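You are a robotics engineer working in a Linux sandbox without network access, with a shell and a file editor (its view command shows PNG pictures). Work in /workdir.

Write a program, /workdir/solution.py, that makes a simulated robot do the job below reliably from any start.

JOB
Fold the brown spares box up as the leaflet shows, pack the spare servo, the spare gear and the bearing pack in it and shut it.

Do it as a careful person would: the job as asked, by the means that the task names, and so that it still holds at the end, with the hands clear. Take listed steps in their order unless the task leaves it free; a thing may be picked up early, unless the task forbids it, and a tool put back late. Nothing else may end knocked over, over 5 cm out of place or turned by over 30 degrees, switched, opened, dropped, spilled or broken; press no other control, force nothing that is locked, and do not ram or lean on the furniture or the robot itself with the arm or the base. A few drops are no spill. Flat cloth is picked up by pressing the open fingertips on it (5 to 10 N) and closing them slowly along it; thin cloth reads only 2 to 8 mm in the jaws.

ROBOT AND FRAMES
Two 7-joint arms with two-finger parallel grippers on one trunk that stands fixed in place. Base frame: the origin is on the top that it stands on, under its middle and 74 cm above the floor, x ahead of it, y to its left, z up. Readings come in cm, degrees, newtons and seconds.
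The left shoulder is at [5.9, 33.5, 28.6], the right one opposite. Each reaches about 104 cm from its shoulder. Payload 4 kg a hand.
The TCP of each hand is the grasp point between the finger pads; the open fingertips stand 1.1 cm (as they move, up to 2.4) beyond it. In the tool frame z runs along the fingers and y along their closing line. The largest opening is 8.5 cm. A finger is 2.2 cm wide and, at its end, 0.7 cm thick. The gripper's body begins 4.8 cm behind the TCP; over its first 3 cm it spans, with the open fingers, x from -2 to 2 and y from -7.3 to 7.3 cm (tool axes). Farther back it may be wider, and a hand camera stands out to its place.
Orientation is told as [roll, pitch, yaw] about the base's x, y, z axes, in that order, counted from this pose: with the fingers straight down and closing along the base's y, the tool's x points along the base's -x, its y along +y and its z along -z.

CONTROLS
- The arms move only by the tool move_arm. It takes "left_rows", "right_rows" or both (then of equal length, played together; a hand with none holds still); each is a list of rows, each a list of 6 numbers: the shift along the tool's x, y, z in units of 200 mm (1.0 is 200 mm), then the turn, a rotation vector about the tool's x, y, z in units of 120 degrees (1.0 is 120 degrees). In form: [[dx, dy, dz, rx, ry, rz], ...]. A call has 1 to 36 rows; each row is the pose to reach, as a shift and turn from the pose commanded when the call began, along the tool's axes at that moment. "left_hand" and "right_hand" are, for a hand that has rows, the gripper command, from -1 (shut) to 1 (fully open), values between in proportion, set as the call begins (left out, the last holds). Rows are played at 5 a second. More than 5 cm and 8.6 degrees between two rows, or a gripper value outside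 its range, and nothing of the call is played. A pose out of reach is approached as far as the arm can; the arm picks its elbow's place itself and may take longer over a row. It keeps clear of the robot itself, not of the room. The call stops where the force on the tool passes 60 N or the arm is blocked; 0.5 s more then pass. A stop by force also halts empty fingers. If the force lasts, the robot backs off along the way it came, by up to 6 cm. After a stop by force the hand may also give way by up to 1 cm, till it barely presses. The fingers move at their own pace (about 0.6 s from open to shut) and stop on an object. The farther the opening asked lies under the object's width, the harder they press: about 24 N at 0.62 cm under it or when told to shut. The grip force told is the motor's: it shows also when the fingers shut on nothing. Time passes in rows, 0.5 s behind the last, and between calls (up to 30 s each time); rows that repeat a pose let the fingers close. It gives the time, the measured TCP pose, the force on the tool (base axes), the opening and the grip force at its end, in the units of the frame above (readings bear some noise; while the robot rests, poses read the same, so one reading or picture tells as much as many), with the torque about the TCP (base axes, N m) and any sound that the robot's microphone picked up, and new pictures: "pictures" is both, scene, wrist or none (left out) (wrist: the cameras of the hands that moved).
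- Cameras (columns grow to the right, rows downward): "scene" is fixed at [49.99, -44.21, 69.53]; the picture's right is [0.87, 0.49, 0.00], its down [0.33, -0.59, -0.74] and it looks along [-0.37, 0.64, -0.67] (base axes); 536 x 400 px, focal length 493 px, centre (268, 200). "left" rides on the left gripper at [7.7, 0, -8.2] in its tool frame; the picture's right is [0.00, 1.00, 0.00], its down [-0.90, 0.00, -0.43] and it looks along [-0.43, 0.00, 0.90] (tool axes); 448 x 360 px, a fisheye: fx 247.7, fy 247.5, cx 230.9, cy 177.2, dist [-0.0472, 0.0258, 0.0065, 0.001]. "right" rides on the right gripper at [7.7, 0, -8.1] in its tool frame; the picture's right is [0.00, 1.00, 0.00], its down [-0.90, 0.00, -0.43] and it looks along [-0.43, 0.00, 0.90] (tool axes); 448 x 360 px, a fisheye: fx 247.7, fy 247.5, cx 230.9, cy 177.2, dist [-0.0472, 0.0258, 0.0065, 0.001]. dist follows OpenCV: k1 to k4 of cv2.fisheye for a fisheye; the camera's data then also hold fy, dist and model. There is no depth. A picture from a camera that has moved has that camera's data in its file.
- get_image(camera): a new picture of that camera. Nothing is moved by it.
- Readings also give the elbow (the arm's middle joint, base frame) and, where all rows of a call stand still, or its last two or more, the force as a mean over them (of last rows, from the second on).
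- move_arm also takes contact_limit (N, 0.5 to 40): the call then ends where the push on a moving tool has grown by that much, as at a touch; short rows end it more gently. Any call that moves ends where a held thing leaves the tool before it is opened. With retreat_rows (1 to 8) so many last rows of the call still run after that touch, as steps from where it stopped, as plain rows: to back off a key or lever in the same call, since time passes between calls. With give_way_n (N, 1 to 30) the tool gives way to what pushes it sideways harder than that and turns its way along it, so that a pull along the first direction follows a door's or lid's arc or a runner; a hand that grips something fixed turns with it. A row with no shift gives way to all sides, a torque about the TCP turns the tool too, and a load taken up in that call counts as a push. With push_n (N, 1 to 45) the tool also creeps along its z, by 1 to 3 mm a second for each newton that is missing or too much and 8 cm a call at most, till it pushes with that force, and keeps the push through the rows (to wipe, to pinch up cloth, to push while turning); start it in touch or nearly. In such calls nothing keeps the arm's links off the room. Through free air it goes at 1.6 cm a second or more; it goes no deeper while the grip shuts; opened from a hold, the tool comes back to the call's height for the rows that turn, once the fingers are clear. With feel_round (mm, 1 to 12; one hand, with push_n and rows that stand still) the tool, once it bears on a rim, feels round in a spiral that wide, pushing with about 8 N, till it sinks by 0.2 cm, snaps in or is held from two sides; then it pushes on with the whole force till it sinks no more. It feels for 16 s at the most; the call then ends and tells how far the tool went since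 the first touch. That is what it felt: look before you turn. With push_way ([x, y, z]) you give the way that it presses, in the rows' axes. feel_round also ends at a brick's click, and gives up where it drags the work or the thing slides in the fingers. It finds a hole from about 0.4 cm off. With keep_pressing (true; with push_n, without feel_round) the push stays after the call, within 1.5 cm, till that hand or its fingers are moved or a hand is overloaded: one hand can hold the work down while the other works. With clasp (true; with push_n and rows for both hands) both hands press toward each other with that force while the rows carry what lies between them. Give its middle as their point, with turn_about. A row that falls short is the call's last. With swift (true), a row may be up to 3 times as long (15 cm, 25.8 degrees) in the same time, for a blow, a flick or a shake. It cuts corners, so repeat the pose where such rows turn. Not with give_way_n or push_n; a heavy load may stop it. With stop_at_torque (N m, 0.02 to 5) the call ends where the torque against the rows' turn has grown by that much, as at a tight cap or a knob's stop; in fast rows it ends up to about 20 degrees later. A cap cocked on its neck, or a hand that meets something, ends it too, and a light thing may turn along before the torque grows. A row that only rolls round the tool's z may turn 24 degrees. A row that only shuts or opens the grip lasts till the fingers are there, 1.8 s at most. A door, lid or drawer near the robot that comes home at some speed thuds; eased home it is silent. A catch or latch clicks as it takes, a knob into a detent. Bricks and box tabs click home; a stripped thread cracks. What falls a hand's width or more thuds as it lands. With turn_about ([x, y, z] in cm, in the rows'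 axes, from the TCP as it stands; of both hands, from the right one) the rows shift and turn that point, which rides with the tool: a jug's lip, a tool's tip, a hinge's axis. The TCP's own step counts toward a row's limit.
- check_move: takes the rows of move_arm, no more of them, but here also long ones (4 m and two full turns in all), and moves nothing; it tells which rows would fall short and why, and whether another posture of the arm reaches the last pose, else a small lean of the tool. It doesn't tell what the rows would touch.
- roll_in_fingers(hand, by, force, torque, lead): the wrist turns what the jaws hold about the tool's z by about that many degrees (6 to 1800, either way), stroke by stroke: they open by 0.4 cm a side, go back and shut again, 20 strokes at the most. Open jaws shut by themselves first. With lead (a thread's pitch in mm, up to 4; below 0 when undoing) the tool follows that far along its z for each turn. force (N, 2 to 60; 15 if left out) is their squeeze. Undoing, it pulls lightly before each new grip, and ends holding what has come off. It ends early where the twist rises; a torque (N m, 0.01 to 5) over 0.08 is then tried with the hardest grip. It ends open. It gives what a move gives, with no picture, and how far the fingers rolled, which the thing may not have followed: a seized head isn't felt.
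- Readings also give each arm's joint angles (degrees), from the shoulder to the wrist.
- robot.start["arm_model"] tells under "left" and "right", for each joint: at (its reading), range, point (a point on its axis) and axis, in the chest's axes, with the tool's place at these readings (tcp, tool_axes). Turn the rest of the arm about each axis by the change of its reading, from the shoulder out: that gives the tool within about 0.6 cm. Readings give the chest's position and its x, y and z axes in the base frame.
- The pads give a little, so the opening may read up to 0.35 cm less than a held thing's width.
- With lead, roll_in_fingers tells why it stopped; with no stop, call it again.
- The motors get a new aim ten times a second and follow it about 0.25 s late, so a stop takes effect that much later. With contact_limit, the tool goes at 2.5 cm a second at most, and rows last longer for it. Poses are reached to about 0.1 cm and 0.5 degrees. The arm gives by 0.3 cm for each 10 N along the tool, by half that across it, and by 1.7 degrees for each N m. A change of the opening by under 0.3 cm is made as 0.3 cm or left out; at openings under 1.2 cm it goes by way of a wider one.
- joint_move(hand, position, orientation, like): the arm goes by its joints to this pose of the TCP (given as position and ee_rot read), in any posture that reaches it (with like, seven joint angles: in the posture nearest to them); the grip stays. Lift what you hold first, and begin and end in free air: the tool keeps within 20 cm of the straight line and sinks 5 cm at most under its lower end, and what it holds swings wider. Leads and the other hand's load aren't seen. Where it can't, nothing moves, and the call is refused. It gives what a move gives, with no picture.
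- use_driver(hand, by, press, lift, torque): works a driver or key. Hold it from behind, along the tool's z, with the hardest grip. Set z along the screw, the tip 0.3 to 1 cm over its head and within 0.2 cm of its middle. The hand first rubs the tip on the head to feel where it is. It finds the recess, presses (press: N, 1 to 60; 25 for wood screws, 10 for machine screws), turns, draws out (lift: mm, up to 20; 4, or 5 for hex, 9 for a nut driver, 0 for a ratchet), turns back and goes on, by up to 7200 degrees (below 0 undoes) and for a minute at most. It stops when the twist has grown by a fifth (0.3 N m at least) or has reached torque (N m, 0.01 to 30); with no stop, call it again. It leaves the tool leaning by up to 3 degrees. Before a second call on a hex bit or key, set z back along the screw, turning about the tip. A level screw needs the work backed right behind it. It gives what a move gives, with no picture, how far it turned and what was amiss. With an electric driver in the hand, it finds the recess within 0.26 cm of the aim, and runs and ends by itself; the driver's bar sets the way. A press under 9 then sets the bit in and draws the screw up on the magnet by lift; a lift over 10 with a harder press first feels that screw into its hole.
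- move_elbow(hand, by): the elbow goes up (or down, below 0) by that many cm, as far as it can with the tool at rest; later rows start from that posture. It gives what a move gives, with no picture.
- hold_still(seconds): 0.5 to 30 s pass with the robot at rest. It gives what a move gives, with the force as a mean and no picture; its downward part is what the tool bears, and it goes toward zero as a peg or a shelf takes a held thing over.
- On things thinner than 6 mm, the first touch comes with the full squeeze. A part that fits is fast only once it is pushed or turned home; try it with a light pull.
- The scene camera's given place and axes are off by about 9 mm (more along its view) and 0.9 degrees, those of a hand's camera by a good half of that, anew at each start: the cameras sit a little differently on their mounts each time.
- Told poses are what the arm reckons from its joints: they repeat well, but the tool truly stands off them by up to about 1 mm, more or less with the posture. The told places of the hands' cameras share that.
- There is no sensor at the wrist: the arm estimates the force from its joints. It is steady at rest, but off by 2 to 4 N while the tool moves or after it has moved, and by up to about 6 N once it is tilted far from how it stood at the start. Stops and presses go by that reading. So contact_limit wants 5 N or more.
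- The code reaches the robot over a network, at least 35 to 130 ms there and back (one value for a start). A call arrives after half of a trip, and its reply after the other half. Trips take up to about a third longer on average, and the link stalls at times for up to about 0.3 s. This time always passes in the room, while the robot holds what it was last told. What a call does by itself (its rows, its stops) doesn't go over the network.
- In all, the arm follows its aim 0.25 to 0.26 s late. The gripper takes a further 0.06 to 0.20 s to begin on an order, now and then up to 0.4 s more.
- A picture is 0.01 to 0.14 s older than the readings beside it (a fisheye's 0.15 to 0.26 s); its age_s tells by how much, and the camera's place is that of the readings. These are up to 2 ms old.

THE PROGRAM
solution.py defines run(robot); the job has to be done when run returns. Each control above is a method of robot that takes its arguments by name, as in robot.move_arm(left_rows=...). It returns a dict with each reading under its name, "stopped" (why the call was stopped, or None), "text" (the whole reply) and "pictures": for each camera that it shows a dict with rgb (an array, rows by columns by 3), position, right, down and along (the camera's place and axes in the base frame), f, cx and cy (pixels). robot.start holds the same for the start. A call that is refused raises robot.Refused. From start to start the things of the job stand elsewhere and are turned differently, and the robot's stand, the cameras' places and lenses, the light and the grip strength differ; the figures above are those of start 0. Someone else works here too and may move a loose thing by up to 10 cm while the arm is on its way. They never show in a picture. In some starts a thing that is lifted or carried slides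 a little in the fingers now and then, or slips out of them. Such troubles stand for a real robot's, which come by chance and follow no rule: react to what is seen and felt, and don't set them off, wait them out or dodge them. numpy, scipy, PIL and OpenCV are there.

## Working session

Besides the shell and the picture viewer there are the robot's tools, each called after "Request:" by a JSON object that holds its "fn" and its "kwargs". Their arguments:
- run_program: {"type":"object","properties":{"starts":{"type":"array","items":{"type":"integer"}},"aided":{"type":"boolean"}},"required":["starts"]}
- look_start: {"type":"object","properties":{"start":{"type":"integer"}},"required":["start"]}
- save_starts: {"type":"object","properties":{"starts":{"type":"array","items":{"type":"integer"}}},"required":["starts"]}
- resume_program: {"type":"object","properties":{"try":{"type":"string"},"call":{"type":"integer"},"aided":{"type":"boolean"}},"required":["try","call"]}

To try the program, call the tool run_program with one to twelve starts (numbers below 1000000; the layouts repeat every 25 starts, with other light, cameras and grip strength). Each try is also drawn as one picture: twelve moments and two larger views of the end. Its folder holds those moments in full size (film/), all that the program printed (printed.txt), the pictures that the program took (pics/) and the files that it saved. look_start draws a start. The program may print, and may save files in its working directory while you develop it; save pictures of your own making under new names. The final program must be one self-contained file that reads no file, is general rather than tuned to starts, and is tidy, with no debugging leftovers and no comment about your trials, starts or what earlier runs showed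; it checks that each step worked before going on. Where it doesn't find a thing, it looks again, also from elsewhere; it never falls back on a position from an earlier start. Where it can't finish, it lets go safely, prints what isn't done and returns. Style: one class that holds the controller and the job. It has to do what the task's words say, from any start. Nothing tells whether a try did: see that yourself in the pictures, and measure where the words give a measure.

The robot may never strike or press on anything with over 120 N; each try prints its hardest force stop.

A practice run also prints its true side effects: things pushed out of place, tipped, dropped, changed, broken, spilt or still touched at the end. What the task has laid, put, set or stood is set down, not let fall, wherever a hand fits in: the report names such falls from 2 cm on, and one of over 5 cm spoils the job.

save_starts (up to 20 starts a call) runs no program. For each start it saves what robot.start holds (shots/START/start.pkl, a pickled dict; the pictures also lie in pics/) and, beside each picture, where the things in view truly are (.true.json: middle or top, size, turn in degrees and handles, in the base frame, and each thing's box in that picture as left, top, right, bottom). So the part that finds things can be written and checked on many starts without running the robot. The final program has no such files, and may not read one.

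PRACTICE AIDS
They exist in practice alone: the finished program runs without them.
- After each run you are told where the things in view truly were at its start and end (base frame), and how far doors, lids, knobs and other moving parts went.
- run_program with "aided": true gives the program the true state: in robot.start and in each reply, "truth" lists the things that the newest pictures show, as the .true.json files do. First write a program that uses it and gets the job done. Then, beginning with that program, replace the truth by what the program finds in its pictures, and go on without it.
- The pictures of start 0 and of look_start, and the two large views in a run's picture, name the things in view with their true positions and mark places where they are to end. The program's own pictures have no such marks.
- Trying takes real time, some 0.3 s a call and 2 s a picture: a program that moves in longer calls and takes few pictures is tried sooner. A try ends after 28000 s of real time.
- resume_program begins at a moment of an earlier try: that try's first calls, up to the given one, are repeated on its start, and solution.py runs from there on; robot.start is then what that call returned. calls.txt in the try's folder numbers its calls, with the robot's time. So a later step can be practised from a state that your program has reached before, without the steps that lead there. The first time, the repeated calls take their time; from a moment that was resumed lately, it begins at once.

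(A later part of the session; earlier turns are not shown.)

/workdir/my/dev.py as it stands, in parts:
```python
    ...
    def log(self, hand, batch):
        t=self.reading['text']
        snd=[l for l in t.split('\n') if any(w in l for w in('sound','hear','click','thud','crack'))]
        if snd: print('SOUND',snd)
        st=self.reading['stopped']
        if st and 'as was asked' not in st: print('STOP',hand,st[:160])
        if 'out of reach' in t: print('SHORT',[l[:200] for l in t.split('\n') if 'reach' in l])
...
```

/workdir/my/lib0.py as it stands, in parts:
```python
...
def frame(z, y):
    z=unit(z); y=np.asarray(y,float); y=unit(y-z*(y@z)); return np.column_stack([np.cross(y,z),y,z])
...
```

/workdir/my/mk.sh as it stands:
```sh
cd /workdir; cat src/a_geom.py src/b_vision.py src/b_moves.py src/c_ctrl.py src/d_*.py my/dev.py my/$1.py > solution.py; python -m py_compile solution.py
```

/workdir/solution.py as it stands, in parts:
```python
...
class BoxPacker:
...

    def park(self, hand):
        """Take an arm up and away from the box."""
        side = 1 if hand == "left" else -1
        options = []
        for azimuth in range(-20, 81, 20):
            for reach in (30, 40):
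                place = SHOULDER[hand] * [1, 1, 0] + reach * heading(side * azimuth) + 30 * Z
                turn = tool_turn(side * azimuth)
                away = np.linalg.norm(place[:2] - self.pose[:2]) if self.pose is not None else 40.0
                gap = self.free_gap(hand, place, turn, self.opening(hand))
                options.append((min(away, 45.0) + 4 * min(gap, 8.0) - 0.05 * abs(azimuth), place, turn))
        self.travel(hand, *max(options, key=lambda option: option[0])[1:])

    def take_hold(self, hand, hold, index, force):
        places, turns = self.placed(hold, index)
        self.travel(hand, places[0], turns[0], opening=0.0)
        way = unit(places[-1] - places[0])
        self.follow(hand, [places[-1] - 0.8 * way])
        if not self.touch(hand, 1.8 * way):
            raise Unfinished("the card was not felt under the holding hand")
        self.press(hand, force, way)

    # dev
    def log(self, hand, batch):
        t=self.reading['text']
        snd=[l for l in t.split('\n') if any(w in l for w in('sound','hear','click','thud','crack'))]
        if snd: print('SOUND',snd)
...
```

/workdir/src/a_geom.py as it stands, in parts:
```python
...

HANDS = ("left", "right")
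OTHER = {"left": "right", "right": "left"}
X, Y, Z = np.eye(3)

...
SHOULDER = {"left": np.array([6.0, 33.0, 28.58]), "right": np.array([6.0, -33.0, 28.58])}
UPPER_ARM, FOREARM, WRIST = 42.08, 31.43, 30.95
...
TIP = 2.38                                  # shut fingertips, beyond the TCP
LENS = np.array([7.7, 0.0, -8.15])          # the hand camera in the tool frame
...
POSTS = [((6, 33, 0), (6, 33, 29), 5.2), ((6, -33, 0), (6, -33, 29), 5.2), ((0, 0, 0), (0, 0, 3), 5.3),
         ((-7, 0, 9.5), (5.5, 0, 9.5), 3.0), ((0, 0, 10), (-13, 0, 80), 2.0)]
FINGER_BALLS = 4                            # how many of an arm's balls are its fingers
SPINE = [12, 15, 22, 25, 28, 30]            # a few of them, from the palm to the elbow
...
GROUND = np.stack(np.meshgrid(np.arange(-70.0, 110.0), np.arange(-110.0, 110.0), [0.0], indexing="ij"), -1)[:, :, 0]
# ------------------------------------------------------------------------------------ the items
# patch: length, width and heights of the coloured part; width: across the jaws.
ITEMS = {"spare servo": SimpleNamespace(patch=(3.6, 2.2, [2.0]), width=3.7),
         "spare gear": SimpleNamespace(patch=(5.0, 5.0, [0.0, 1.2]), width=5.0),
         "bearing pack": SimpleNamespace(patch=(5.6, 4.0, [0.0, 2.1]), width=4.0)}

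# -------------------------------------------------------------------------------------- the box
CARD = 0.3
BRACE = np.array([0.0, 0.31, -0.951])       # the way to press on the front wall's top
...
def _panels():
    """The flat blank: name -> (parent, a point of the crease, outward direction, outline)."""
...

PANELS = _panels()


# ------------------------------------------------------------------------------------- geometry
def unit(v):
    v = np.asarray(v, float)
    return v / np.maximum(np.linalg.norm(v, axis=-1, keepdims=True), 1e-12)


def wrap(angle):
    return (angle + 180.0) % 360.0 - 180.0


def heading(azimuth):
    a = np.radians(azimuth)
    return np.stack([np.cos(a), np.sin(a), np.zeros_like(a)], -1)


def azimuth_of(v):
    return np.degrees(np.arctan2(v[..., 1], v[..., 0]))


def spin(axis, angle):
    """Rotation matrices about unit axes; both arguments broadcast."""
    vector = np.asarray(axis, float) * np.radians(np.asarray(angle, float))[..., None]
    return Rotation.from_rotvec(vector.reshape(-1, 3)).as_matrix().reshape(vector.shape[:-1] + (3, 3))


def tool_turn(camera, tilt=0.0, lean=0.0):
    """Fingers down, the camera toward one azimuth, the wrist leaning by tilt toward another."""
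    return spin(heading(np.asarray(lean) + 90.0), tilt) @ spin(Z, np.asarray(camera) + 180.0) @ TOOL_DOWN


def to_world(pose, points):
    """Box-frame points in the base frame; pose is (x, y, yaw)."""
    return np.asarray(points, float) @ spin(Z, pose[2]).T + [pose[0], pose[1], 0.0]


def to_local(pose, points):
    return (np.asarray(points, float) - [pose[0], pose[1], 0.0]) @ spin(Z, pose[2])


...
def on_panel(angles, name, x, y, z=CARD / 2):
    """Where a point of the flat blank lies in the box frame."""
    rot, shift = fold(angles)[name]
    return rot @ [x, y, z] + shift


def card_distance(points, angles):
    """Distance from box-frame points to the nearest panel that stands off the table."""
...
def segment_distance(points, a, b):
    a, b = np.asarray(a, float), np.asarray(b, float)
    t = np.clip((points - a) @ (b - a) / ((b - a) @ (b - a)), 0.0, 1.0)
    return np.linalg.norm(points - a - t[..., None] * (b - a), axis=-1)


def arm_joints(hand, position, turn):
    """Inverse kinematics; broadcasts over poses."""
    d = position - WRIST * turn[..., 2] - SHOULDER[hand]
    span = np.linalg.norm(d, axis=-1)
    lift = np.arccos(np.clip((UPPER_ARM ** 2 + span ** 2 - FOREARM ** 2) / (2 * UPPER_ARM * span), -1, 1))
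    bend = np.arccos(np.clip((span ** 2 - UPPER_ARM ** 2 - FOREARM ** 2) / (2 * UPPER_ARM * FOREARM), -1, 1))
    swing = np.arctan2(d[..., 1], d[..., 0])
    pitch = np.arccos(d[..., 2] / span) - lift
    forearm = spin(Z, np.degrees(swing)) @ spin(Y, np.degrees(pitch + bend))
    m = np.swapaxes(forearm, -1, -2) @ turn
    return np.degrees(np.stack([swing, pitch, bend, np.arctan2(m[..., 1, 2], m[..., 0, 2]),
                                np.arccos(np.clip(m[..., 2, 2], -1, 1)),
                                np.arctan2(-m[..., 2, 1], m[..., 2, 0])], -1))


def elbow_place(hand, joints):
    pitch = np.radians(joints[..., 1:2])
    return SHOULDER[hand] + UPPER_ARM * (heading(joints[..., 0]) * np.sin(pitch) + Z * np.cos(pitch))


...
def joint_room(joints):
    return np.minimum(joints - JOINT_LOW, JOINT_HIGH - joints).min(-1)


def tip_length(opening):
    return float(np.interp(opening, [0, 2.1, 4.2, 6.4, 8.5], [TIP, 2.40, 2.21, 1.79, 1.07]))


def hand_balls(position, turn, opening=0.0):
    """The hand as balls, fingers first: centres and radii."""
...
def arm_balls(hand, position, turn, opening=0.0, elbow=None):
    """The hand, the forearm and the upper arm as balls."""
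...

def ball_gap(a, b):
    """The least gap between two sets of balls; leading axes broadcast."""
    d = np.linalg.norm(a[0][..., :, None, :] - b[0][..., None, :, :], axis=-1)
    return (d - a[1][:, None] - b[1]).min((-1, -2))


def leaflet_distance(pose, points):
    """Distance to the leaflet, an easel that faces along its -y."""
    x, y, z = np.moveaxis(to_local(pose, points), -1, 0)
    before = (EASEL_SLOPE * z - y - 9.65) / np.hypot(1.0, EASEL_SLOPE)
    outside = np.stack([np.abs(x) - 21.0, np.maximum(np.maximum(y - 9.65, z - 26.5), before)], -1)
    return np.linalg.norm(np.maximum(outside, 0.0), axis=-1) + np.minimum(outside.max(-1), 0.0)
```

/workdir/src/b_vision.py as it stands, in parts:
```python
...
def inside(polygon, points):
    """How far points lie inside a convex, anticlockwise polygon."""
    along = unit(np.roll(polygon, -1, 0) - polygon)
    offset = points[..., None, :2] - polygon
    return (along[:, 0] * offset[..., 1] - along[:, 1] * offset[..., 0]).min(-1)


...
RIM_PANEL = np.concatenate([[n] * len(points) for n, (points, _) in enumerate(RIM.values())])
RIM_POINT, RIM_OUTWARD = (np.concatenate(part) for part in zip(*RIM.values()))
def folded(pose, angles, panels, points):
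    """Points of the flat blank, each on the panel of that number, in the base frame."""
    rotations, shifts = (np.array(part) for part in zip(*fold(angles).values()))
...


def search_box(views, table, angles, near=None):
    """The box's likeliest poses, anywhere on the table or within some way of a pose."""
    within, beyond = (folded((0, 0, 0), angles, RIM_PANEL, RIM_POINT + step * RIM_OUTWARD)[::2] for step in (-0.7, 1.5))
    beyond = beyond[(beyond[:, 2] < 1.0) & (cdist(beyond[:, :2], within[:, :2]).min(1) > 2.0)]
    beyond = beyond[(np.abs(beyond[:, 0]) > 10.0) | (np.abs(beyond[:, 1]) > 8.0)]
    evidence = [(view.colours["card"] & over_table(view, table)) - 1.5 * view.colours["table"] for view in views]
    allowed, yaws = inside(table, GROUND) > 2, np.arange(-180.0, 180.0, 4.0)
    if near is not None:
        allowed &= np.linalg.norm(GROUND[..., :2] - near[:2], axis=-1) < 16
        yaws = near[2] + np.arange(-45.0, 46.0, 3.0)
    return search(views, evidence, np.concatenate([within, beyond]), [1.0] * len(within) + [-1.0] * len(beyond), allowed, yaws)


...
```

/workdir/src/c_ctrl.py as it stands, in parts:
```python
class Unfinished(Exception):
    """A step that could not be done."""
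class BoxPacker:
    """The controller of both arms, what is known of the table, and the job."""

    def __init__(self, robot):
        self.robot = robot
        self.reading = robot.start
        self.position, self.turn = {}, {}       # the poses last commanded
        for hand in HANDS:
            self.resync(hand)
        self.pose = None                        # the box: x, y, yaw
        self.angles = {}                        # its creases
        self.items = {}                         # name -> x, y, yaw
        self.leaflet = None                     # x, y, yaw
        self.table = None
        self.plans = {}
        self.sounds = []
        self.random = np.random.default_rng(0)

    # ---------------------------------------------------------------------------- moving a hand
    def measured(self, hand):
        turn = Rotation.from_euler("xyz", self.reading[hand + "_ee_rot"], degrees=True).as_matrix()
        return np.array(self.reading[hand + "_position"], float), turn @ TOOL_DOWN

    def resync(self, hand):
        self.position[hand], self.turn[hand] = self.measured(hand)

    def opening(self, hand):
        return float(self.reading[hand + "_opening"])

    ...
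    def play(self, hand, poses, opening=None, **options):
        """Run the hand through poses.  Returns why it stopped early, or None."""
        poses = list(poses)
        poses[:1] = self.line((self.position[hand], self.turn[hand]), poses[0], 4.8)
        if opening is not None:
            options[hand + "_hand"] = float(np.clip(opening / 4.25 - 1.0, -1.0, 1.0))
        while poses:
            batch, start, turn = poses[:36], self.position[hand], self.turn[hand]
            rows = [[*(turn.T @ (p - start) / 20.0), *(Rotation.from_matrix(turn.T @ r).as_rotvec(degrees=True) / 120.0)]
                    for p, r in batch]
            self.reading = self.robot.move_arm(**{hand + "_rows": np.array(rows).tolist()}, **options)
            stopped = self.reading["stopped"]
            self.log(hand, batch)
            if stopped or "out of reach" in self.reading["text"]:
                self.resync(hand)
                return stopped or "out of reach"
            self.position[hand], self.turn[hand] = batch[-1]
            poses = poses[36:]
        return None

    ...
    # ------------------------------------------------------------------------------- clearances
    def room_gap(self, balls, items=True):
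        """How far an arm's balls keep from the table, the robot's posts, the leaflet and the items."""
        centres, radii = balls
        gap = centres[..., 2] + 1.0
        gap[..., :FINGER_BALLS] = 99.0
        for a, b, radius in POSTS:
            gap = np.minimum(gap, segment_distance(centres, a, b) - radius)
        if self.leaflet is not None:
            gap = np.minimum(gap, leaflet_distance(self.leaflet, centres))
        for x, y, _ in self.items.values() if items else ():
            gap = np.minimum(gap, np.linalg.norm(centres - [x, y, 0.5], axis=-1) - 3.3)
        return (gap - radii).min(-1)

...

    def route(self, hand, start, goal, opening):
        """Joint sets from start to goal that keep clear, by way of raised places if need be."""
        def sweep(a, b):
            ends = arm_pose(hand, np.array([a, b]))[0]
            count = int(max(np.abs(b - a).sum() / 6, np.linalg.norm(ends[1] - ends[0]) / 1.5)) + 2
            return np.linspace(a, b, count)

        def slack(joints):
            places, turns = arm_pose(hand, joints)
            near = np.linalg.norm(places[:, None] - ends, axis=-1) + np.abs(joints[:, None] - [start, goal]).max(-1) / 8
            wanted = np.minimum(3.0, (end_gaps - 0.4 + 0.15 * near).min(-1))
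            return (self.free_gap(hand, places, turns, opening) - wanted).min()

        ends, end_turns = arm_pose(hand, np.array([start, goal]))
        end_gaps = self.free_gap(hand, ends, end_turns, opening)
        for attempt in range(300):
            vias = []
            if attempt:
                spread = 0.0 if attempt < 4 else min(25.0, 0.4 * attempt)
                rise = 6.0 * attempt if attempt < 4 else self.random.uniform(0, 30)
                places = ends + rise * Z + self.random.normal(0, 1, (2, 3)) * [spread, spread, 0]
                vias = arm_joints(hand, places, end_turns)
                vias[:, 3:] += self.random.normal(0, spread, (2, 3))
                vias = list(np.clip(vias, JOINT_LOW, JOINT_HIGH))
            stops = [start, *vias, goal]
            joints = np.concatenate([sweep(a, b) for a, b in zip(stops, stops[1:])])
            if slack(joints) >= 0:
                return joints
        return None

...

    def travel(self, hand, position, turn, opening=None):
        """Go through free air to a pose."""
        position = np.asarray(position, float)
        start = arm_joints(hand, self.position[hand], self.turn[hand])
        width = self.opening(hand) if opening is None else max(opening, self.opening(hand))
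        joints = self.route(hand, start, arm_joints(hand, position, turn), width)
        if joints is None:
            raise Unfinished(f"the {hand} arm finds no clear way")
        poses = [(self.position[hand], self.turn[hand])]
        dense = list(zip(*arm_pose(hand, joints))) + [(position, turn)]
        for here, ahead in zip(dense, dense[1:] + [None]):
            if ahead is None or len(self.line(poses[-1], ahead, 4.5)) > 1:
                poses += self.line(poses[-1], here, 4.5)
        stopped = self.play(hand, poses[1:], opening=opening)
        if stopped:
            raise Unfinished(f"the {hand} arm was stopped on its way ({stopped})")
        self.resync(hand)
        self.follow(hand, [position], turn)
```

```bash
cd /workdir && cp -r src my/src_old && python - <<'E'
import re
s=open('src/a_geom.py').read()

s=s.replace('''def spin(axis, angle):
    """Rotation matrices about unit axes; both arguments broadcast."""''','''def dot(a, b):
    return np.einsum("...i,...i", a, b)


def spin(axis, angle):
    """Rotation matrices about unit axes; both arguments broadcast."""''')

old=s[s.index('def to_world'):s.index('def to_local')]
s=s.replace(old,'''def to_world(pose, points):
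    """A thing's own points in the base frame; its pose is (x, y, yaw).  Both arguments broadcast."""
    (left, ahead, yaw), (x, y, z) = (np.moveaxis(np.asarray(v, float), -1, 0) for v in (pose, points))
    cos, sin = np.cos(np.radians(yaw)), np.sin(np.radians(yaw))
    return np.stack(np.broadcast_arrays(left + cos * x - sin * y, ahead + sin * x + cos * y, z), -1)


'''.replace('left, ahead','x0, y0').replace('left +','x0 +').replace('ahead +','y0 +'))

old=s[s.index('def arm_joints'):s.index('def elbow_place')]
s=s.replace(old,'''def arm_joints(hand, position, turn):
    """Inverse kinematics; broadcasts over poses."""
    d = position - WRIST * turn[..., 2] - SHOULDER[hand]
    span = np.sqrt(dot(d, d))
    lift = np.arccos(np.clip((UPPER_ARM ** 2 + span ** 2 - FOREARM ** 2) / (2 * UPPER_ARM * span), -1, 1))
    bend = np.arccos(np.clip((span ** 2 - UPPER_ARM ** 2 - FOREARM ** 2) / (2 * UPPER_ARM * FOREARM), -1, 1))
    swing, pitch = np.arctan2(d[..., 1], d[..., 0]), np.arccos(d[..., 2] / span) - lift
    out = heading(np.degrees(swing))
    side = out[..., [1, 0, 2]] * [-1, 1, 0]
    sin, cos = np.sin(pitch + bend)[..., None], np.cos(pitch + bend)[..., None]
    forearm, under = sin * out + cos * Z, cos * out - sin * Z
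    x, y, z = np.moveaxis(turn, -1, 0)
    return np.degrees(np.stack([swing, pitch, bend, np.arctan2(dot(side, z), dot(under, z)),
                                np.arccos(np.clip(dot(forearm, z), -1, 1)),
                                np.arctan2(-dot(forearm, y), dot(forearm, x))], -1))


''')

old=s[s.index('def ball_gap'):s.index('def leaflet_distance')]
s=s.replace(old,'''def ball_gap(a, b):
    """The least gap between two sets of balls; leading axes broadcast."""
    square = dot(a[0], a[0])[..., :, None] + dot(b[0], b[0])[..., None, :] - 2 * a[0] @ np.swapaxes(b[0], -1, -2)
    return (np.sqrt(np.abs(square)) - a[1][:, None] - b[1]).min((-1, -2))


''')
s+='''

def room_distances(leaflet, walls):
    """How far each cell over GROUND is from the leaflet, the walls and the robot's posts.

    The lowest level leaves the posts out, since flat card can lie under them.
    """
    levels = []
    for z in range(80):
        points = GROUND + z * Z
        gaps = [leaflet_distance(leaflet, points), *((points - point) @ inward for point, inward in walls)]
        gaps += [segment_distance(points, a, b) - radius for a, b, radius in POSTS if z]
        levels.append(np.min(gaps, 0).astype(np.float32))
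    return np.stack(levels, -1)


def shortfall(value, wanted, least):
    """A cost that grows as a margin falls under what is wanted, and is infinite under the least."""
    return np.where(value < least, np.inf, 6.0 * np.clip((wanted - value) / (wanted - least), 0.0, 1.0) ** 2)
'''
s=s.replace('''# patch: length, width and heights of the coloured part; width: across the jaws.
ITEMS = {"spare servo": SimpleNamespace(patch=(3.6, 2.2, [2.0]), width=3.7),
         "spare gear": SimpleNamespace(patch=(5.0, 5.0, [0.0, 1.2]), width=5.0),
         "bearing pack": SimpleNamespace(patch=(5.6, 4.0, [0.0, 2.1]), width=4.0)}
''','''# patch: length, width and heights of the coloured part; grips: azimuth of the jaws -> width between
# them; slot: its place on the box's floor.
ITEMS = {"spare servo": SimpleNamespace(patch=(3.6, 2.2, [2.0]), grips={90: 3.7}, slot=(-4.7, -1.5)),
         "spare gear": SimpleNamespace(patch=(5.0, 5.0, [0.0, 1.2]), grips=dict.fromkeys(range(0, 180, 30), 5.0),
                                       slot=(0.0, 3.2)),
         "bearing pack": SimpleNamespace(patch=(5.6, 4.0, [0.0, 2.1]), grips={90: 4.0, 0: 5.6}, slot=(4.7, -1.5))}
ITEM_RADIUS = 3.4
''')
s=s.replace('''PANELS = _panels()
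''','''PANELS = _panels()

# The steps of the folding, each named after its crease; those of one stage go in any order.
STAGES = [["right side", "left side"], ["right front ear", "left front ear", "right back ear", "left back ear"],
          ["inner wall"], ["front wall"], ["wall top"], ["right lid wing", "left lid wing", "lid flap"],
          ["back wall"], ["lid"]]
# The angles to which the card springs back after each step.
OUTCOME = {**{name: {name: 85.0} for name in STAGES[0]}, **{name: {name: 93.0} for name in STAGES[1]},
           "inner wall": {"inner wall": 68.0}, "front wall": {"front wall": 50.0, "inner wall": 35.0},
           "wall top": dict.fromkeys(["front wall", "wall top", "inner wall", *STAGES[0], *STAGES[1][:2]], 90.0),
           "right lid wing": {"right lid wing": 93.0}, "left lid wing": {"left lid wing": 93.0},
           "lid flap": {"lid flap": 46.0}, "back wall": {"back wall": 39.0, "lid": 10.0},
           "lid": dict.fromkeys(["back wall", "lid", "lid flap", *STAGES[1][2:]], 90.0)}
# Panels that are lifted by their edge: where on the crease, their width, and how far they are overbent.
CREASES = {"right side": ((9.65, 0.0), 4.8, 141.0), "left side": ((-9.65, 0.0), 4.8, 141.0),
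           "inner wall": ((0.0, -13.09), 4.61, 130.0), "lid flap": ((0.0, 26.79), 3.91, 100.0),
           "right lid wing": ((9.2, 21.0), 4.05, 159.0), "left lid wing": ((-9.2, 21.0), 4.05, 159.0)}
''')
open('src/a_geom.py','w').write(s)
E
cat > src/b_moves.py <<'E'


# ------------------------------------------------------------------------- strokes of one hand
def make_stroke(turns, places, states, cost, openings=0.0, samples=None, touching=FINGER_BALLS + 2, margin=(0.8, -0.3)):
    """One movement in a thing's own frame, in those variants that keep the hand off the card.

    places[i, j] and turns[i, j] are the tool's pose for variant i at point j, and states[j] the
    creases there.  The hand's first `touching` balls are meant to meet the card; `margin` is what
    the others should keep, and must keep.  Planning looks at the points listed in `samples`.
    """
    openings = np.broadcast_to(openings, len(states))
    turns = np.broadcast_to(turns if turns.ndim == 4 else turns[:, None], places.shape + (3,))
    gaps = []
    for j, state in enumerate(states):
        centres, radii = hand_balls(places[:, j], turns[:, j], openings[j])
        gaps.append((card_distance(centres[:, touching:], state) - radii[touching:]).min(-1))
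    cost = cost + shortfall(np.min(gaps, 0), *margin)
    keep = np.isfinite(cost)
    if samples is None:
        samples = [0, 0, *np.linspace(1, len(states) - 1, 5).astype(int)]
    return SimpleNamespace(turns=turns[keep], places=places[keep], cost=cost[keep], states=states,
                           openings=openings, samples=samples)


def leanings(cameras, tilts, leans):
    """Every combination as tool orientations, with its tilt."""
    combos = np.array([(camera, tilt, lean) for camera in cameras for tilt in tilts
                       for lean in (leans if tilt else leans[:1])], float)
    return tool_turn(*combos.T), combos[:, 1]


def on_tips(turns, tips, length=TIP):
    """The TCP's places for each orientation, such that the lowest corner of the fingertips is level with tips."""
    sag = 1.1 * np.abs(turns[:, 2, 0]) + 0.6 * np.abs(turns[:, 2, 1])
    return tips + (sag[:, None] * Z - length * turns[..., 2])[:, None]


def finger_reach(turns, normal):
    """How far the shut fingertips stand out from their axis along a direction."""
    x, y = np.abs(turns[..., 0] @ normal), np.abs(turns[..., 1] @ normal)
    return np.maximum(1.1 * x + 0.6 * y, 0.6 * x + 1.1 * y)


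def hold_stroke(states, spots):
    """Press the shut fingers on one of some spots of a flat panel."""
    turns, tilts = leanings(range(0, 360, 60), [0, 20, 35], range(0, 360, 45))
    heights = CARD + np.array([6.0, 3.0] + [0.0] * len(states))
    places = np.concatenate([on_tips(turns, [x, y, 0.0] + heights[:, None] * Z) for x, y in spots])
    return make_stroke(np.tile(turns, (len(spots), 1, 1)), places, [states[0]] * 2 + states,
                       np.tile(0.04 * np.abs(tilts - 15), len(spots)), samples=[0, -1], touching=0, margin=(2.0, 0.6))


def crease_stroke(angles, name):
    """Lift a flat panel by its edge with the shut fingers and swing it over.

    The fingers are aimed inside the edge's arc, so that they bear on the edge and friction lifts it.
    """
    hinge, length, top = CREASES[name]
    outward = PANELS[name][2]
    azimuth = azimuth_of(outward)
    turns, tilts = leanings([azimuth, azimuth + 180], [0, 12, 24], [azimuth + 90, azimuth - 90])
    swing = np.array([0, 0, 0, *np.arange(0.0, 15.0, 2.5), *np.arange(15.0, top, 5.0), top])
    radius = length - np.interp(swing, [0, 30, 75], [0.6, 0.75, 1.0])
    skin = np.interp(swing, [45, 90], [0.0, CARD / 2])
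    sin, cos = np.sin(np.radians(swing)), np.cos(np.radians(swing))
    out = np.concatenate([[length + 0.8] * 2, radius * cos + skin * sin]) + 1.1
    up = np.concatenate([[6.0, 0.0], radius * sin + skin * (1 - cos)])
    tips = np.array([*hinge, 0.0]) + out[:, None] * outward + up[:, None] * Z
    return make_stroke(turns, on_tips(turns, tips), [{**angles, name: a} for a in [0, 0, *swing]], 0.15 * tilts)


def ear_stroke(angles, name):
    """Sweep an ear inward with the shut fingers, low down and near its end."""
    side, end = (1 if name.startswith("right") else -1), PANELS[name][2]
    turns, tilts = leanings(range(0, 360, 45), [0, 10], [90 - 90 * side, azimuth_of(end)])
    hinge = np.array([9.75 * side, 7.33 * end[1], 1.8])
    swing = np.array([-22, -22, *np.arange(-10.0, 155.0, 10.0), 155])
    places = []
    for a in np.radians(swing):
        along, normal = end * np.cos(a) - side * X * np.sin(a), end * np.sin(a) + side * X * np.cos(a)
        offset = finger_reach(turns, normal)[:, None] + CARD / 2
        places.append(hinge + 4.2 * along + offset * normal - TIP * turns[..., 2])
    places = np.stack(places, 1)
    places[:, 0, 2] += 5.5
    return make_stroke(turns, places, [{**angles, name: max(a, 0)} for a in swing], 0.25 * tilts)


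def front_wall_stroke(angles):
    """Pinch the creased inner wall, keep it upright, and swing the front wall up by it."""
    turns, tilts = leanings([0, 180], [0, 12, 24], [0, 180])
    swing = np.array([0, *np.arange(0.0, 91.0, 6.0)])
    tips = [0.0, -7.65, 1.7] + 5.44 * spin(-X, swing) @ -Y
    tips[0] += 5.5 * Z
    states = [angles] * 2 + [{**angles, "front wall": a, "inner wall": 90 - a} for a in swing[2:]]
    return make_stroke(turns, on_tips(turns, tips), states, 0.1 * tilts, openings=[7.0] * 2 + [0.0] * (len(swing) - 2))


def roll_stroke(angles):
    """Roll the inner wall over the ears with the shut fingers, until it hangs against them."""
    way = np.array([  # the fingertips' y and z, then the front wall, the wall top and the inner wall
        (-15.0, 11.0, 50, 0, 35), (-14.5, 6.5, 50, 0, 35), (-10.5, 7.6, 70, 0, 30), (-6.7, 8.1, 88, 0, 40),
        (-5.0, 6.9, 90, 3, 65), (-3.0, 5.5, 90, 6, 85), (-2.8, 4.4, 90, 8, 95), (-3.1, 3.3, 90, 15, 105),
        (-3.7, 2.4, 90, 25, 112), (-4.5, 1.8, 90, 40, 116), (-5.2, 1.5, 90, 50, 118), (-5.8, 1.4, 90, 56, 120)])
    turns, tilts = leanings([90, -90], [0, 12, 24], [0, 180])
    states = [{**angles, **dict(zip(["front wall", "wall top", "inner wall"], row))} for row in way[:, 2:]]
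    return make_stroke(turns, on_tips(turns, way[:, :2] @ [Y, Z] - 0.12 * Z), states, 0.12 * tilts)


def raise_stroke(angles):
    """Push on the lid's creased flap with the shut fingers: friction swings the back wall up."""
    swing = np.array([0, 0, 0, *np.arange(4.0, 101.0, 4.0)])
    lid = np.interp(swing, [0, 12, 40], [0.0, 6.0, 11.0])
    flap = np.interp(swing, [0, 8, 40], [88.0, 85.0, 68.0])
    states = [{**angles, "back wall": s - a, "lid": a, "lid flap": b} for s, a, b in zip(swing, lid, flap)]
    tips = np.array([on_panel(state, "lid flap", 0.0, 29.0, 0.0) for state in states]) + 1.1 * Y
    tips[:2] += [[0.0, 4.0, 5.0], [0.0, 4.0, 0.0]]
    states[:2] = [angles, angles]
    turns, tilts = leanings([90, -90], [0, 12, 24], [0, 180])
    return make_stroke(turns, on_tips(turns, tips), states, 0.1 * tilts)


def shut_strokes(angles):
    """Shut the lid with two hands, point for point in step; `phases` names each point's part.

    The rear hand pushes the lid over while the front hand braces the front wall.  The front hand then
    takes the lid by its flap, the rear hand goes behind the back wall as a stop, and the front hand
    tucks the flap in and presses the lid home.
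    """
    def state(lid, flap):
        return {**angles, "back wall": 90.0, "lid": lid, "lid flap": flap}

    def behind(creases):
        if creases["back wall"] + creases["lid"] < 90:
            return on_panel(creases, "lid", 0.0, 26.94, 0.0) - 2.9 * Z + 1.1 * Y
        return on_panel(creases, "lid", 0.0, 24.0, 0.0) + 1.1 * Y

    def on_flap(lid, flap):
        return on_panel(state(lid, flap), "lid flap", 0.0, 28.99, 0.0)

    first = angles["back wall"] + angles["lid"]
    swing = np.linspace(first, 151.0, 24)
    wall = np.minimum(swing - 10.0, 90.0)
    pushed = [{**angles, "back wall": w, "lid": s - w} for w, s in zip(wall, swing)]
    start, slid, stop = behind({**angles, "back wall": angles["back wall"] - 15}), behind(pushed[-1]) + [0, 2.6, -1.5], [0, 8.9, 2.5]
    brace, held = np.array([0.0, -7.9, 5.1]), state(57.0, angles["lid flap"])
    tuck = [(64, 70), (65, 80), (66, 90), (68, 100), (69, 108), (72, 110), (75, 110), (77, 108)]
    tucked = state(77.0, 100.0)
    line = [("hover", angles, start + 6 * Z, brace - 6 * BRACE), ("brace", angles, start + 6 * Z, brace),
            ("push", angles, start, brace), *(("push", creases, behind(creases), brace) for creases in pushed),
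            ("push", held, slid, brace),
            *(("unbrace", held, slid, point) for point in (brace + [0, -1, 1.5], brace + [0, -5, 3.5])),
            *(("reach", held, slid, point) for point in (brace + [0, -7, 9], on_flap(60, 44) + [0, -3, 3])),
            *(("take", state(*pair), slid, on_flap(*pair)) for pair in ((60, 44), (62, 55), (64, 64))),
            *(("stop", state(64, 64), point, on_flap(64, 64)) for point in (slid + [0, 2, 3], [0, 11, 12], [0, 10, 2.5], stop)),
            *(("tuck", state(*pair), stop, on_flap(*pair)) for pair in tuck),
            ("leave", tucked, stop, on_flap(77, 108) + [0, -1.5, 0.15]),
            *(("over", tucked, stop, point) for point in (on_flap(77, 108) + [0, -3, 1.2], [0, -9, 11], [0, -3, 11], [0, -3, 8.5])),
            ("press", state(90.0, 90.0), stop, [0, -3, 5.3])]
    phases, states, rear, front = (list(part) for part in zip(*line))
    phases = np.array(phases)
    samples = [0, 1, 2, 12, 20, *np.flatnonzero(phases[1:] != phases[:-1])[2:], -1]

    turns, tilts = leanings([90, -90], [0, 15], [0, 180, 90])
    rear = make_stroke(turns, np.array(rear) - TIP * turns[:, None, :, 2], states, 0.08 * tilts, samples=samples)
    turns, tilts = leanings([90, -90], [0, 15], [0, 180])
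    braced = np.isin(phases, ["hover", "brace", "push", "unbrace"])
    turns = spin(X, np.where(braced, 28.0, 20.0)) @ turns[:, None]
    rear_edge = np.where(braced[:, None], 0.0, 1.1) * np.sign(turns[..., 1:2, 0]) * turns[..., 0]
    front = make_stroke(turns, np.array(front) - rear_edge - TIP * turns[..., 2], states, 0.08 * tilts, samples=samples)
    rear.phases = phases
    return rear, front


def step_strokes(name):
    """The strokes of the working and of the holding hand for a step, clear of all that is folded by then."""
    angles = {}
    for stage in STAGES[:1 + next(n for n, stage in enumerate(STAGES) if name in stage)]:
        for other in stage:
            angles.update(OUTCOME[other] if other != name else {})
    if name == "lid":
        return shut_strokes(angles)
    if name in CREASES:
        work = crease_stroke(angles, name)
        middle = np.array([0.0, 21.0 if "lid" in name else 0.0])
        spots = [middle - way * PANELS[name][2][:2] for way in (0.0, 4.5)]
    elif "ear" in name:
        work, spots = ear_stroke(angles, name), [(x, y) for x in (-4, 4) for y in (-3, 3, 18)]
    elif name == "back wall":
        work, spots = raise_stroke(angles), [(0, 0), (0, -2), (-3, 0), (3, 0)]
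    elif name == "front wall":
        work, spots = front_wall_stroke(angles), [(0, 0), (0, 4), (-4, 3), (4, 3)]
    else:
        work, spots = roll_stroke(angles), [(0, 2.5), (0, 4.5)]
    return work, hold_stroke([work.states[j] for j in work.samples[1:]], spots)


def tow_stroke(angles):
    """Take hold of the box to slide it: pinch a side wall that is up, or else press on the flat floor."""
    sides = [s for s, name in ((1, "right side"), (-1, "left side")) if angles.get(name, 0.0) > 70]
    if not sides:
        turns, tilts = leanings(range(0, 360, 45), [0, 20], range(0, 360, 90))
        places = on_tips(turns, [0.0, 6.0, CARD] + np.array([[5.0], [0.0]]) * Z)
        return make_stroke(turns, places, [angles] * 2, 0.05 * tilts, samples=[0, 1])
    turns, tilts = leanings([90, -90], [0, 20, 35], [90, -90])
    spots = [np.array([[9.7 * s, y, 8.0], [9.7 * s, y, 2.6]]) for s in sides for y in (-3, 0, 3)]
    return make_stroke(np.tile(turns, (len(spots), 1, 1)), np.concatenate([on_tips(turns, tips) for tips in spots]),
                       [angles] * 2, np.tile(0.05 * tilts, len(spots)), openings=3.5, samples=[0, 1])


def grasp_stroke(name):
    """Come down on an item with the jaws level, in the item's own frame; `widths` are the jaws' on it."""
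    turns, places, cost, widths = [], [], [], []
    for azimuth, width in ITEMS[name].grips.items():
        cameras = [azimuth + 90, azimuth - 90]
        group, tilts = leanings(cameras, [0, 15, 28, 40], cameras)
        turns.append(group)
        places.append(on_tips(group, np.array([[7.5], [0.35]]) * Z, tip_length(width)))
        cost.append(0.003 * tilts ** 2 + 0.5 * width - 1.5)
        widths += [width] * len(group)
    stroke = make_stroke(np.concatenate(turns), np.concatenate(places), [{}] * 2, np.concatenate(cost),
                         openings=min(max(widths) + 3.0, 8.5), samples=[0, 1])
    stroke.widths = widths
    return stroke


def view_stroke(height):
    """Hold the hand camera over a spot."""
    turns, tilts = leanings(range(0, 360, 30), [0, 25], range(0, 360, 60))
    places = height * Z - 0.65 * LENS[0] * turns[..., 0] * [1, 1, 0] - 0.7 * height * turns[..., 2] * [1, 1, 0]
    return make_stroke(turns, places[:, None], [{}], 0.06 * tilts, samples=[0])
E
```

```text
(no output)
```

```bash
cd /workdir && python - <<'E'
s=open('src/c_ctrl.py').read()
old=s[s.index('    def __init__'):s.index('    # ---------------------------------------------------------------------------- moving a hand')]
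s=s.replace(old,'''    def __init__(self, robot):
        self.robot = robot
        self.reading = robot.start
        self.position, self.turn = {}, {}       # the poses last commanded
        for hand in HANDS:
            self.resync(hand)
        self.clicked = False
        self.gains, self.mounts = {}, {camera: np.zeros(6) for camera in CAMERAS}
        self.table = self.room = None           # the top's corners; the distances to what is fixed
        self.pose, self.angles = None, {}       # the box: x, y, yaw; its creases
        self.items, self.packed = {}, []        # name -> x, y, yaw; the names of those in the box
        self.strokes = {name: step_strokes(name) for stage in STAGES for name in stage}
        self.plan = []                          # the steps to come, each with the box's pose for it
        self.random = np.random.default_rng(0)

''')
s=s.replace("            self.log(hand, batch)\n","            self.clicked |= \"click\" in self.reading[\"text\"]\n")
old=s[s.index('    def room_gap'):s.index('    def route')]
s=s.replace(old,'''    def room_distance(self, points):
        cells = np.clip((points - GROUND[0, 0] + 0.5).astype(int), 0, np.array(self.room.shape) - 1)
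        return self.room[cells[..., 0], cells[..., 1], cells[..., 2]]

    def room_gap(self, balls):
        """How far an arm's balls keep from what is fixed; the fingers may touch the table."""
        centres, radii = balls
        gap = self.room_distance(centres)
        gap[..., FINGER_BALLS:] = np.minimum(gap, centres[..., 2] + 1.0)[..., FINGER_BALLS:]
        return (gap - radii).min(-1)

    def loose_gap(self, balls, besides=None):
        """How far balls keep from the box and the items."""
        centres, radii = balls
        gap = card_distance(to_local(self.pose, centres), self.angles) if self.pose is not None else 99.0
        for x, y, _ in (pose for name, pose in self.items.items() if name != besides):
            beside = np.maximum(np.linalg.norm(centres[..., :2] - [x, y], axis=-1) - 0.9 * ITEM_RADIUS, 0.0)
            gap = np.minimum(gap, np.hypot(beside, np.maximum(centres[..., 2] - 2.4, 0.0)))
        return (gap - radii).min(-1)

    def standing_balls(self, hand):
        return arm_balls(hand, *self.measured(hand), self.opening(hand), np.array(self.reading[hand + "_elbow"]))

    def arm_gap(self, hand, position, turn, opening):
        """How far an arm would keep from the other one as that stands."""
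        return ball_gap(arm_balls(hand, position, turn, opening), self.standing_balls(OTHER[hand]))

    def free_gap(self, hand, position, turn, opening, load=None):
        """How far an arm in free air, with the item that it holds, keeps from everything."""
        centres, radii = arm_balls(hand, position, turn, opening)
        if load:
            rim = heading(np.arange(0.0, 360.0, 45.0)) * (ITEM_RADIUS - 1.0) + 1.2 * Z
            centres = np.concatenate([centres, position[..., None, :] + rim @ np.swapaxes(turn, -1, -2)], -2)
            radii = np.append(radii, [1.4] * len(rim))
        balls = (centres, radii)
        return np.min([self.room_gap(balls), self.loose_gap(balls, load), (centres[..., 2] - radii).min(-1) - 0.5,
                       ball_gap(balls, self.standing_balls(OTHER[hand]))], 0)

''')
s=s.replace("def route(self, hand, start, goal, opening):","def route(self, hand, start, goal, opening, load):")
s=s.replace("self.free_gap(hand, places, turns, opening) - wanted","self.free_gap(hand, places, turns, opening, load) - wanted")
s=s.replace("self.free_gap(hand, ends, end_turns, opening)","self.free_gap(hand, ends, end_turns, opening, load)")
s=s.replace("def travel(self, hand, position, turn, opening=None):","def travel(self, hand, position, turn, opening=None, load=None):")
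s=s.replace("arm_joints(hand, position, turn), width)","arm_joints(hand, position, turn), width, load)")
s+='''
    def park(self, hand):
        """Take an arm up and away from the box."""
        side = np.sign(SHOULDER[hand][1])
        azimuths, reaches = (grid.ravel() for grid in np.meshgrid(side * np.arange(-40.0, 121.0, 20.0), [32.0, 42.0]))
        places = SHOULDER[hand] * [1, 1, 0] + reaches[:, None] * heading(azimuths) + 30 * Z
        turns = tool_turn(azimuths)
        away = np.linalg.norm(places[:, :2] - self.pose[:2], axis=-1)
        merit = np.minimum(away, 50.0) + 4 * np.minimum(self.free_gap(hand, places, turns, 8.5), 8.0) - 0.08 * np.abs(azimuths)
        self.travel(hand, places[np.argmax(merit)], turns[np.argmax(merit)])

    def make_room(self, hand, places, turns):
        """Park the other arm if it stands in the way of these poses."""
        if self.arm_gap(hand, places, turns, 8.5).min() < 5.0:
            self.park(OTHER[hand])

    def go(self, hand, position, turn, opening=None, load=None):
        """Travel to a pose, and get the other arm out of the way if need be."""
        if self.arm_gap(hand, position, turn, self.opening(hand)) < 2.0:
            self.park(OTHER[hand])
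        try:
            self.travel(hand, position, turn, opening, load)
        except Unfinished:
            self.park(OTHER[hand])
            self.travel(hand, position, turn, opening, load)
'''
open('src/c_ctrl.py','w').write(s)
s=open('src/a_geom.py').read()
s=s.replace('''HANDS = ("left", "right")
''','''HANDS = ("left", "right")
CAMERAS = (*HANDS, "scene")
''')
open('src/a_geom.py','w').write(s)
E
cat > src/d_plan.py <<'E'

    # --------------------------------------------------------------------------------- planning
    def placed(self, pose, stroke, index):
        """The places and orientations of a stroke's variant in the base frame."""
        return to_world(pose, stroke.places[index]), spin(Z, pose[2]) @ stroke.turns[index]

    def reach_costs(self, hand, poses, stroke):
        """What each variant of a stroke costs this arm, for each pose of the thing that it acts on."""
        poses = np.reshape(poses, (-1, 1, 1, 3))
        places = to_world(poses, stroke.places[:, stroke.samples])
        turns = spin(Z, poses[..., 2]) @ stroke.turns[:, stroke.samples]
        joints = arm_joints(hand, places, turns)
        across = -np.sign(SHOULDER[hand][1]) * places[..., -1, 1]
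        cost = stroke.cost + shortfall(joint_room(joints).min(-1), 12.0, 0.0) + 0.06 * np.maximum(across, 0.0)
        cost += 1.5 * (np.abs(joints[..., 5]).max(-1) / 90.0) ** 2
        cost[np.abs(np.diff(joints, axis=-2)).max((-1, -2), initial=0) > 100] = np.inf
        able = np.isfinite(cost)
        balls = arm_balls(hand, places[able], turns[able], stroke.openings.max(), elbow_place(hand, joints[able]))
        cost[able] += shortfall(self.room_gap(balls).min(-1), 4.0, 1.0)
        return cost

    def assign(self, pose, name, limit=np.inf):
        """The best way to do a step with the box at pose: its cost, the working hand and both variants."""
        def likeliest(hand, stroke, count):
            cost = self.reach_costs(hand, pose, stroke)[0]
            order = np.argsort(cost)[:count]
            order = order[cost[order] < best[0]]
            places, turns = (part[:, stroke.samples] for part in self.placed(pose, stroke, order))
            return order, cost[order], arm_balls(hand, places, turns, stroke.openings.max())

        work, hold = self.strokes[name]
        pairing = np.minimum(np.arange(len(work.samples)), len(hold.samples) - 1)
        best = (limit, None, None, None)
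        for hand in HANDS:
            works, work_cost, (work_balls, radii) = likeliest(hand, work, 10)
            holds, hold_cost, (hold_balls, _) = likeliest(OTHER[hand], hold, 120) if len(works) else ((), (), ((), ()))
            if not len(holds):
                continue
            cost = work_cost[:, None] + hold_cost
            spines = cdist(work_balls[:, 2::2, SPINE].reshape(-1, 3), hold_balls[:, -1, SPINE].reshape(-1, 3))
            apart = spines.reshape(len(works), -1, len(holds), len(SPINE)).min((1, 3))
            i, k = np.unravel_index(np.argsort(cost + 0.06 * np.clip(22.0 - apart, 0.0, None) ** 2, axis=None)[:30], cost.shape)
            gap = ball_gap((work_balls[i], radii), (hold_balls[k][:, pairing], radii)).min(-1)
            total = cost[i, k] + shortfall(gap, 5.0, 1.5)
            n = int(np.argmin(total))
            if total[n] < best[0]:
                best = (float(total[n]), hand, works[i[n]], holds[k[n]])
        return best if best[1] else (np.inf, None, None, None)

    def box_room(self, poses, angles):
        """By how much the box would stay on the table and off what is fixed; below zero it does not."""
        poses = np.reshape(poses, (-1, 1, 3))
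        bearing = [[x, y, 0.0] for x in (-6.5, 6.5) for y in (-9.0, 9.0)]
        bearing += [[0.0, 23.0, 0.0]] * (angles.get("back wall", 0.0) < 20) + [[0.0, -16.0, 0.0]] * (angles.get("front wall", 0.0) < 20)
        clear = self.room_distance(to_world(poses, box_rim(angles))).min(-1) - 1.5
        return np.minimum(clear, inside(self.table, to_world(poses, bearing)).min(-1) - 1.0)

    def tow_leg(self, start, goal, angles, stroke):
        """The best hand and variant to slide the box straight from start to goal, or None."""
        poses = np.linspace(start, goal, int(np.abs((goal - start) / [2.0, 2.0, 6.0]).max()) + 2)
        room = self.box_room(poses, angles)
        if room.min() < min(room[0], room[-1], 0.0) - 0.5:
            return None
        costs = np.array([self.reach_costs(hand, poses, stroke).max(0) for hand in HANDS])
        hand, index = np.unravel_index(np.argmin(costs), costs.shape)
        return SimpleNamespace(hand=HANDS[hand], index=index, poses=poses) if costs.min() < 14 else None

    def tow_legs(self, start, goal, angles, stroke):
        """One or two legs that bring the box to goal, or None."""
        goal = np.append(goal[:2], start[2] + wrap(goal[2] - start[2]))
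        turning = 25.0 if angles else 0.0
        for attempt in range(60):
            via = start + (goal - start) * self.random.uniform(0.1, 0.9, 3) + self.random.normal(0, attempt / 60, 3) * [10, 10, turning]
            stops = [start, via, goal] if attempt else [start, goal]
            legs = [self.tow_leg(a, b, angles, stroke) for a, b in zip(stops, stops[1:])]
            if all(legs):
                return legs
        return None

    def make_plan(self):
        """Choose, step by step, the pose of the box at which the most steps go well."""
        offsets = np.stack(np.meshgrid(np.arange(-60.0, 61.0, 3.0), np.arange(-75.0, 76.0, 3.0), np.arange(-180.0, 180.0, 15.0)), -1)
        poses = self.pose + offsets.reshape(-1, 3)
        reach = np.max([np.linalg.norm(poses[:, :2] - SHOULDER[hand][:2], axis=-1) for hand in HANDS], 0)
        poses = poses[(reach < 72) & (poses[:, 0] > 5) & (inside(self.table, poses) > 7)]
        bounds, costs = {}, {}
        for name, (work, _) in self.strokes.items():
            room = np.min([self.box_room(poses, work.states[j]) for j in set(work.samples)], 0)
            bounds[name] = shortfall(room, 2.0, 0.0) / 3
            costs[name] = {"room": bounds[name].copy()}
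            for batch in np.array_split(np.flatnonzero(room >= 0), 12):
                bounds[name][batch] += np.min([self.reach_costs(hand, poses[batch], work).min(-1) for hand in HANDS], 0)

        def true_cost(name, k):
            if k not in costs[name]:
                costs[name][k] = costs[name]["room"][k] + self.assign(poses[k], name)[0] if bounds[name][k] < np.inf else np.inf
            return costs[name][k]

        def steps_at(k, cost_of):
            """The steps that go well at a pose, and what they are worth together."""
            steps, worth = [], 0.0
            for stage in stages:
                ranked = sorted((cost_of(name, k), name) for name in stage)
                taken = [entry for n, entry in enumerate(ranked) if entry[0] < FAIR_COST or not (steps or n)]
                steps += [name for _, name in taken]
                worth += sum(FAIR_COST - cost for cost, _ in taken)
                if len(taken) < len(stage):
                    break
            return worth - np.abs(wrap(poses[k] - here)) @ [0.05, 0.05, 0.02], steps

        stages, here, angles, self.plan = STAGES, self.pose, {}, []
        while stages:
            stroke = tow_stroke(angles)
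            candidates = np.flatnonzero((poses[:, 2] == here[2]) | bool(angles))
            hopes = {k: steps_at(k, lambda name, k: bounds[name][k] + 0.5)[0] for k in candidates}
            best = (-np.inf, None)
            for k in sorted(hopes, key=hopes.get, reverse=True):
                if hopes[k] <= best[0]:
                    break
                worth, steps = steps_at(k, true_cost)
                legs = self.tow_legs(here, poses[k], angles, stroke) if worth > best[0] else None
                if legs:
                    best = (worth, k, steps, legs)
            if best[1] is None:
                raise Unfinished(f"no place was found where both arms can fold the {stages[0][0]}")
            _, k, steps, legs = best
            swept = np.concatenate([to_world(leg.poses[:, None], box_rim(angles)).reshape(-1, 3) for leg in legs])
            here = poses[k]
            for name in steps:
                self.plan.append(SimpleNamespace(name=name, pose=here, cost=true_cost(name, k), swept=swept,
                                                 rim=to_world(here, box_rim(angles))))
                angles, swept = {**angles, **OUTCOME[name]}, swept[:0]
            stages = [rest for rest in ([name for name in stage if name not in steps] for stage in stages) if rest]
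E
python - <<'E'
s=open('/workdir/src/b_vision.py').read()
s=s.replace('''def search_box(''','''def box_rim(angles):
    """Points round all the panels, in the box frame."""
    return folded((0, 0, 0), angles, RIM_PANEL[::3], RIM_POINT[::3])


def search_box(''')
open('/workdir/src/b_vision.py','w').write(s)
s=open('/workdir/src/a_geom.py').read()
s=s.replace('''# Panels that are lifted''','''FAIR_COST = 8.0                             # a step that costs less is worth doing without moving the box
# Panels that are lifted''')
open('/workdir/src/a_geom.py','w').write(s)
E
cat > my/p1.py <<'E'
import pickle,time,sys,glob
exec(''.join(open(f).read() for f in ['src/a_geom.py','src/b_vision.py','src/b_moves.py','src/c_ctrl.py','src/d_plan.py']))
class Fake:
    def __init__(s,n): s.start=pickle.load(open(f'/workdir/shots/{n}/start.pkl','rb'))
np.set_printoptions(suppress=True,linewidth=200,precision=0)
W=pickle.load(open('my/world.pkl','rb'))
for n in map(int,sys.argv[1:]):
    w=W[n]; t0=time.time(); b=BoxPacker(Fake(n)); t1=time.time()
    if n==22: print({k:(len(a.cost),len(c.cost)) for k,(a,c) in b.strokes.items()})
    b.table=w['table']; b.room=room_distances(w['leaflet'],w['walls']); b.pose=w['pose']; t2=time.time()
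    try: b.make_plan()
    except Unfinished as e: print('FAIL',e)
    s=''; last=None
    for p in b.plan:
        if last is None or (p.pose!=last).any(): s+=f'\n   {p.pose}'
        last=p.pose; s+=f" {''.join(x[0] for x in p.name.split())}:{p.cost:.1f}"
    print(n,w['pose'],f'{t1-t0:.1f} {t2-t1:.1f} {time.time()-t2:.1f}',s,flush=True)
E
OMP_NUM_THREADS=1 timeout 500 python my/p1.py 22 0
```

```text
{'right side': (10, 154), 'left side': (10, 154), 'right front ear': (24, 345), 'left front ear': (24, 345), 'right back ear': (24, 337), 'left back ear': (24, 337), 'inner wall': (10, 136), 'front wall': (10, 154), 'wall top': (10, 84), 'right lid wing': (10, 152), 'left lid wing': (10, 152), 'lid flap': (10, 148), 'back wall': (10, 22), 'lid': (3, 6)}Traceback (most recent call last):
  File "/workdir/my/p1.py", line 11, in <module>
    try: b.make_plan()
         ~~~~~~~~~~~^^
  File "<string>", line 1171, in make_plan
  File "<string>", line 1137, in box_room
TypeError: can't multiply sequence by non-int of type 'numpy.bool'
```

```bash
cd /workdir && python - <<'E'
s=open('src/d_plan.py').read()
old=s[s.index('        bearing += [[0.0, 23.0'):s.index('        clear = self.room_distance(to_world(poses, box_rim')]
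s=s.replace(old,'''        bearing += [[0.0, y, 0.0] for name, y in (("back wall", 23.0), ("front wall", -16.0)) if angles.get(name, 0.0) < 20]
''')
open('src/d_plan.py','w').write(s)
E
OMP_NUM_THREADS=1 timeout 550 python my/p1.py 22 0 | cut -c1-200
```

```text
{'right side': (10, 154), 'left side': (10, 154), 'right front ear': (24, 345), 'left front ear': (24, 345), 'right back ear': (24, 337), 'left back ear': (24, 337), 'inner wall': (10, 136), 'front wa
22 [ 25. -21.  12.] 0.6 0.9 34.2 
   [31. 15. 12.] rs:3.5 ls:4.6 lfe:0.8 rfe:1.1 lbe:2.9 rbe:5.2 iw:1.8 fw:4.8
   [  19.   12. -123.] wt:8.3 lf:2.2 llw:3.5 rlw:4.7 bw:2.8
   [  28.    3. -108.] l:3.4
0 [16. 14.  9.] 0.7 0.9 12.4 
   [ 22. -13.   9.] rs:2.8 ls:5.8 rfe:2.8 rbe:4.7
   [ 22.   2. 174.] lfe:0.6 lbe:1.6 iw:5.2 fw:6.1
   [  16.    8. -141.] wt:13.6 lf:3.5 llw:4.5 rlw:5.6 bw:5.6
   [  10.  -16. -111.] l:15.6
```

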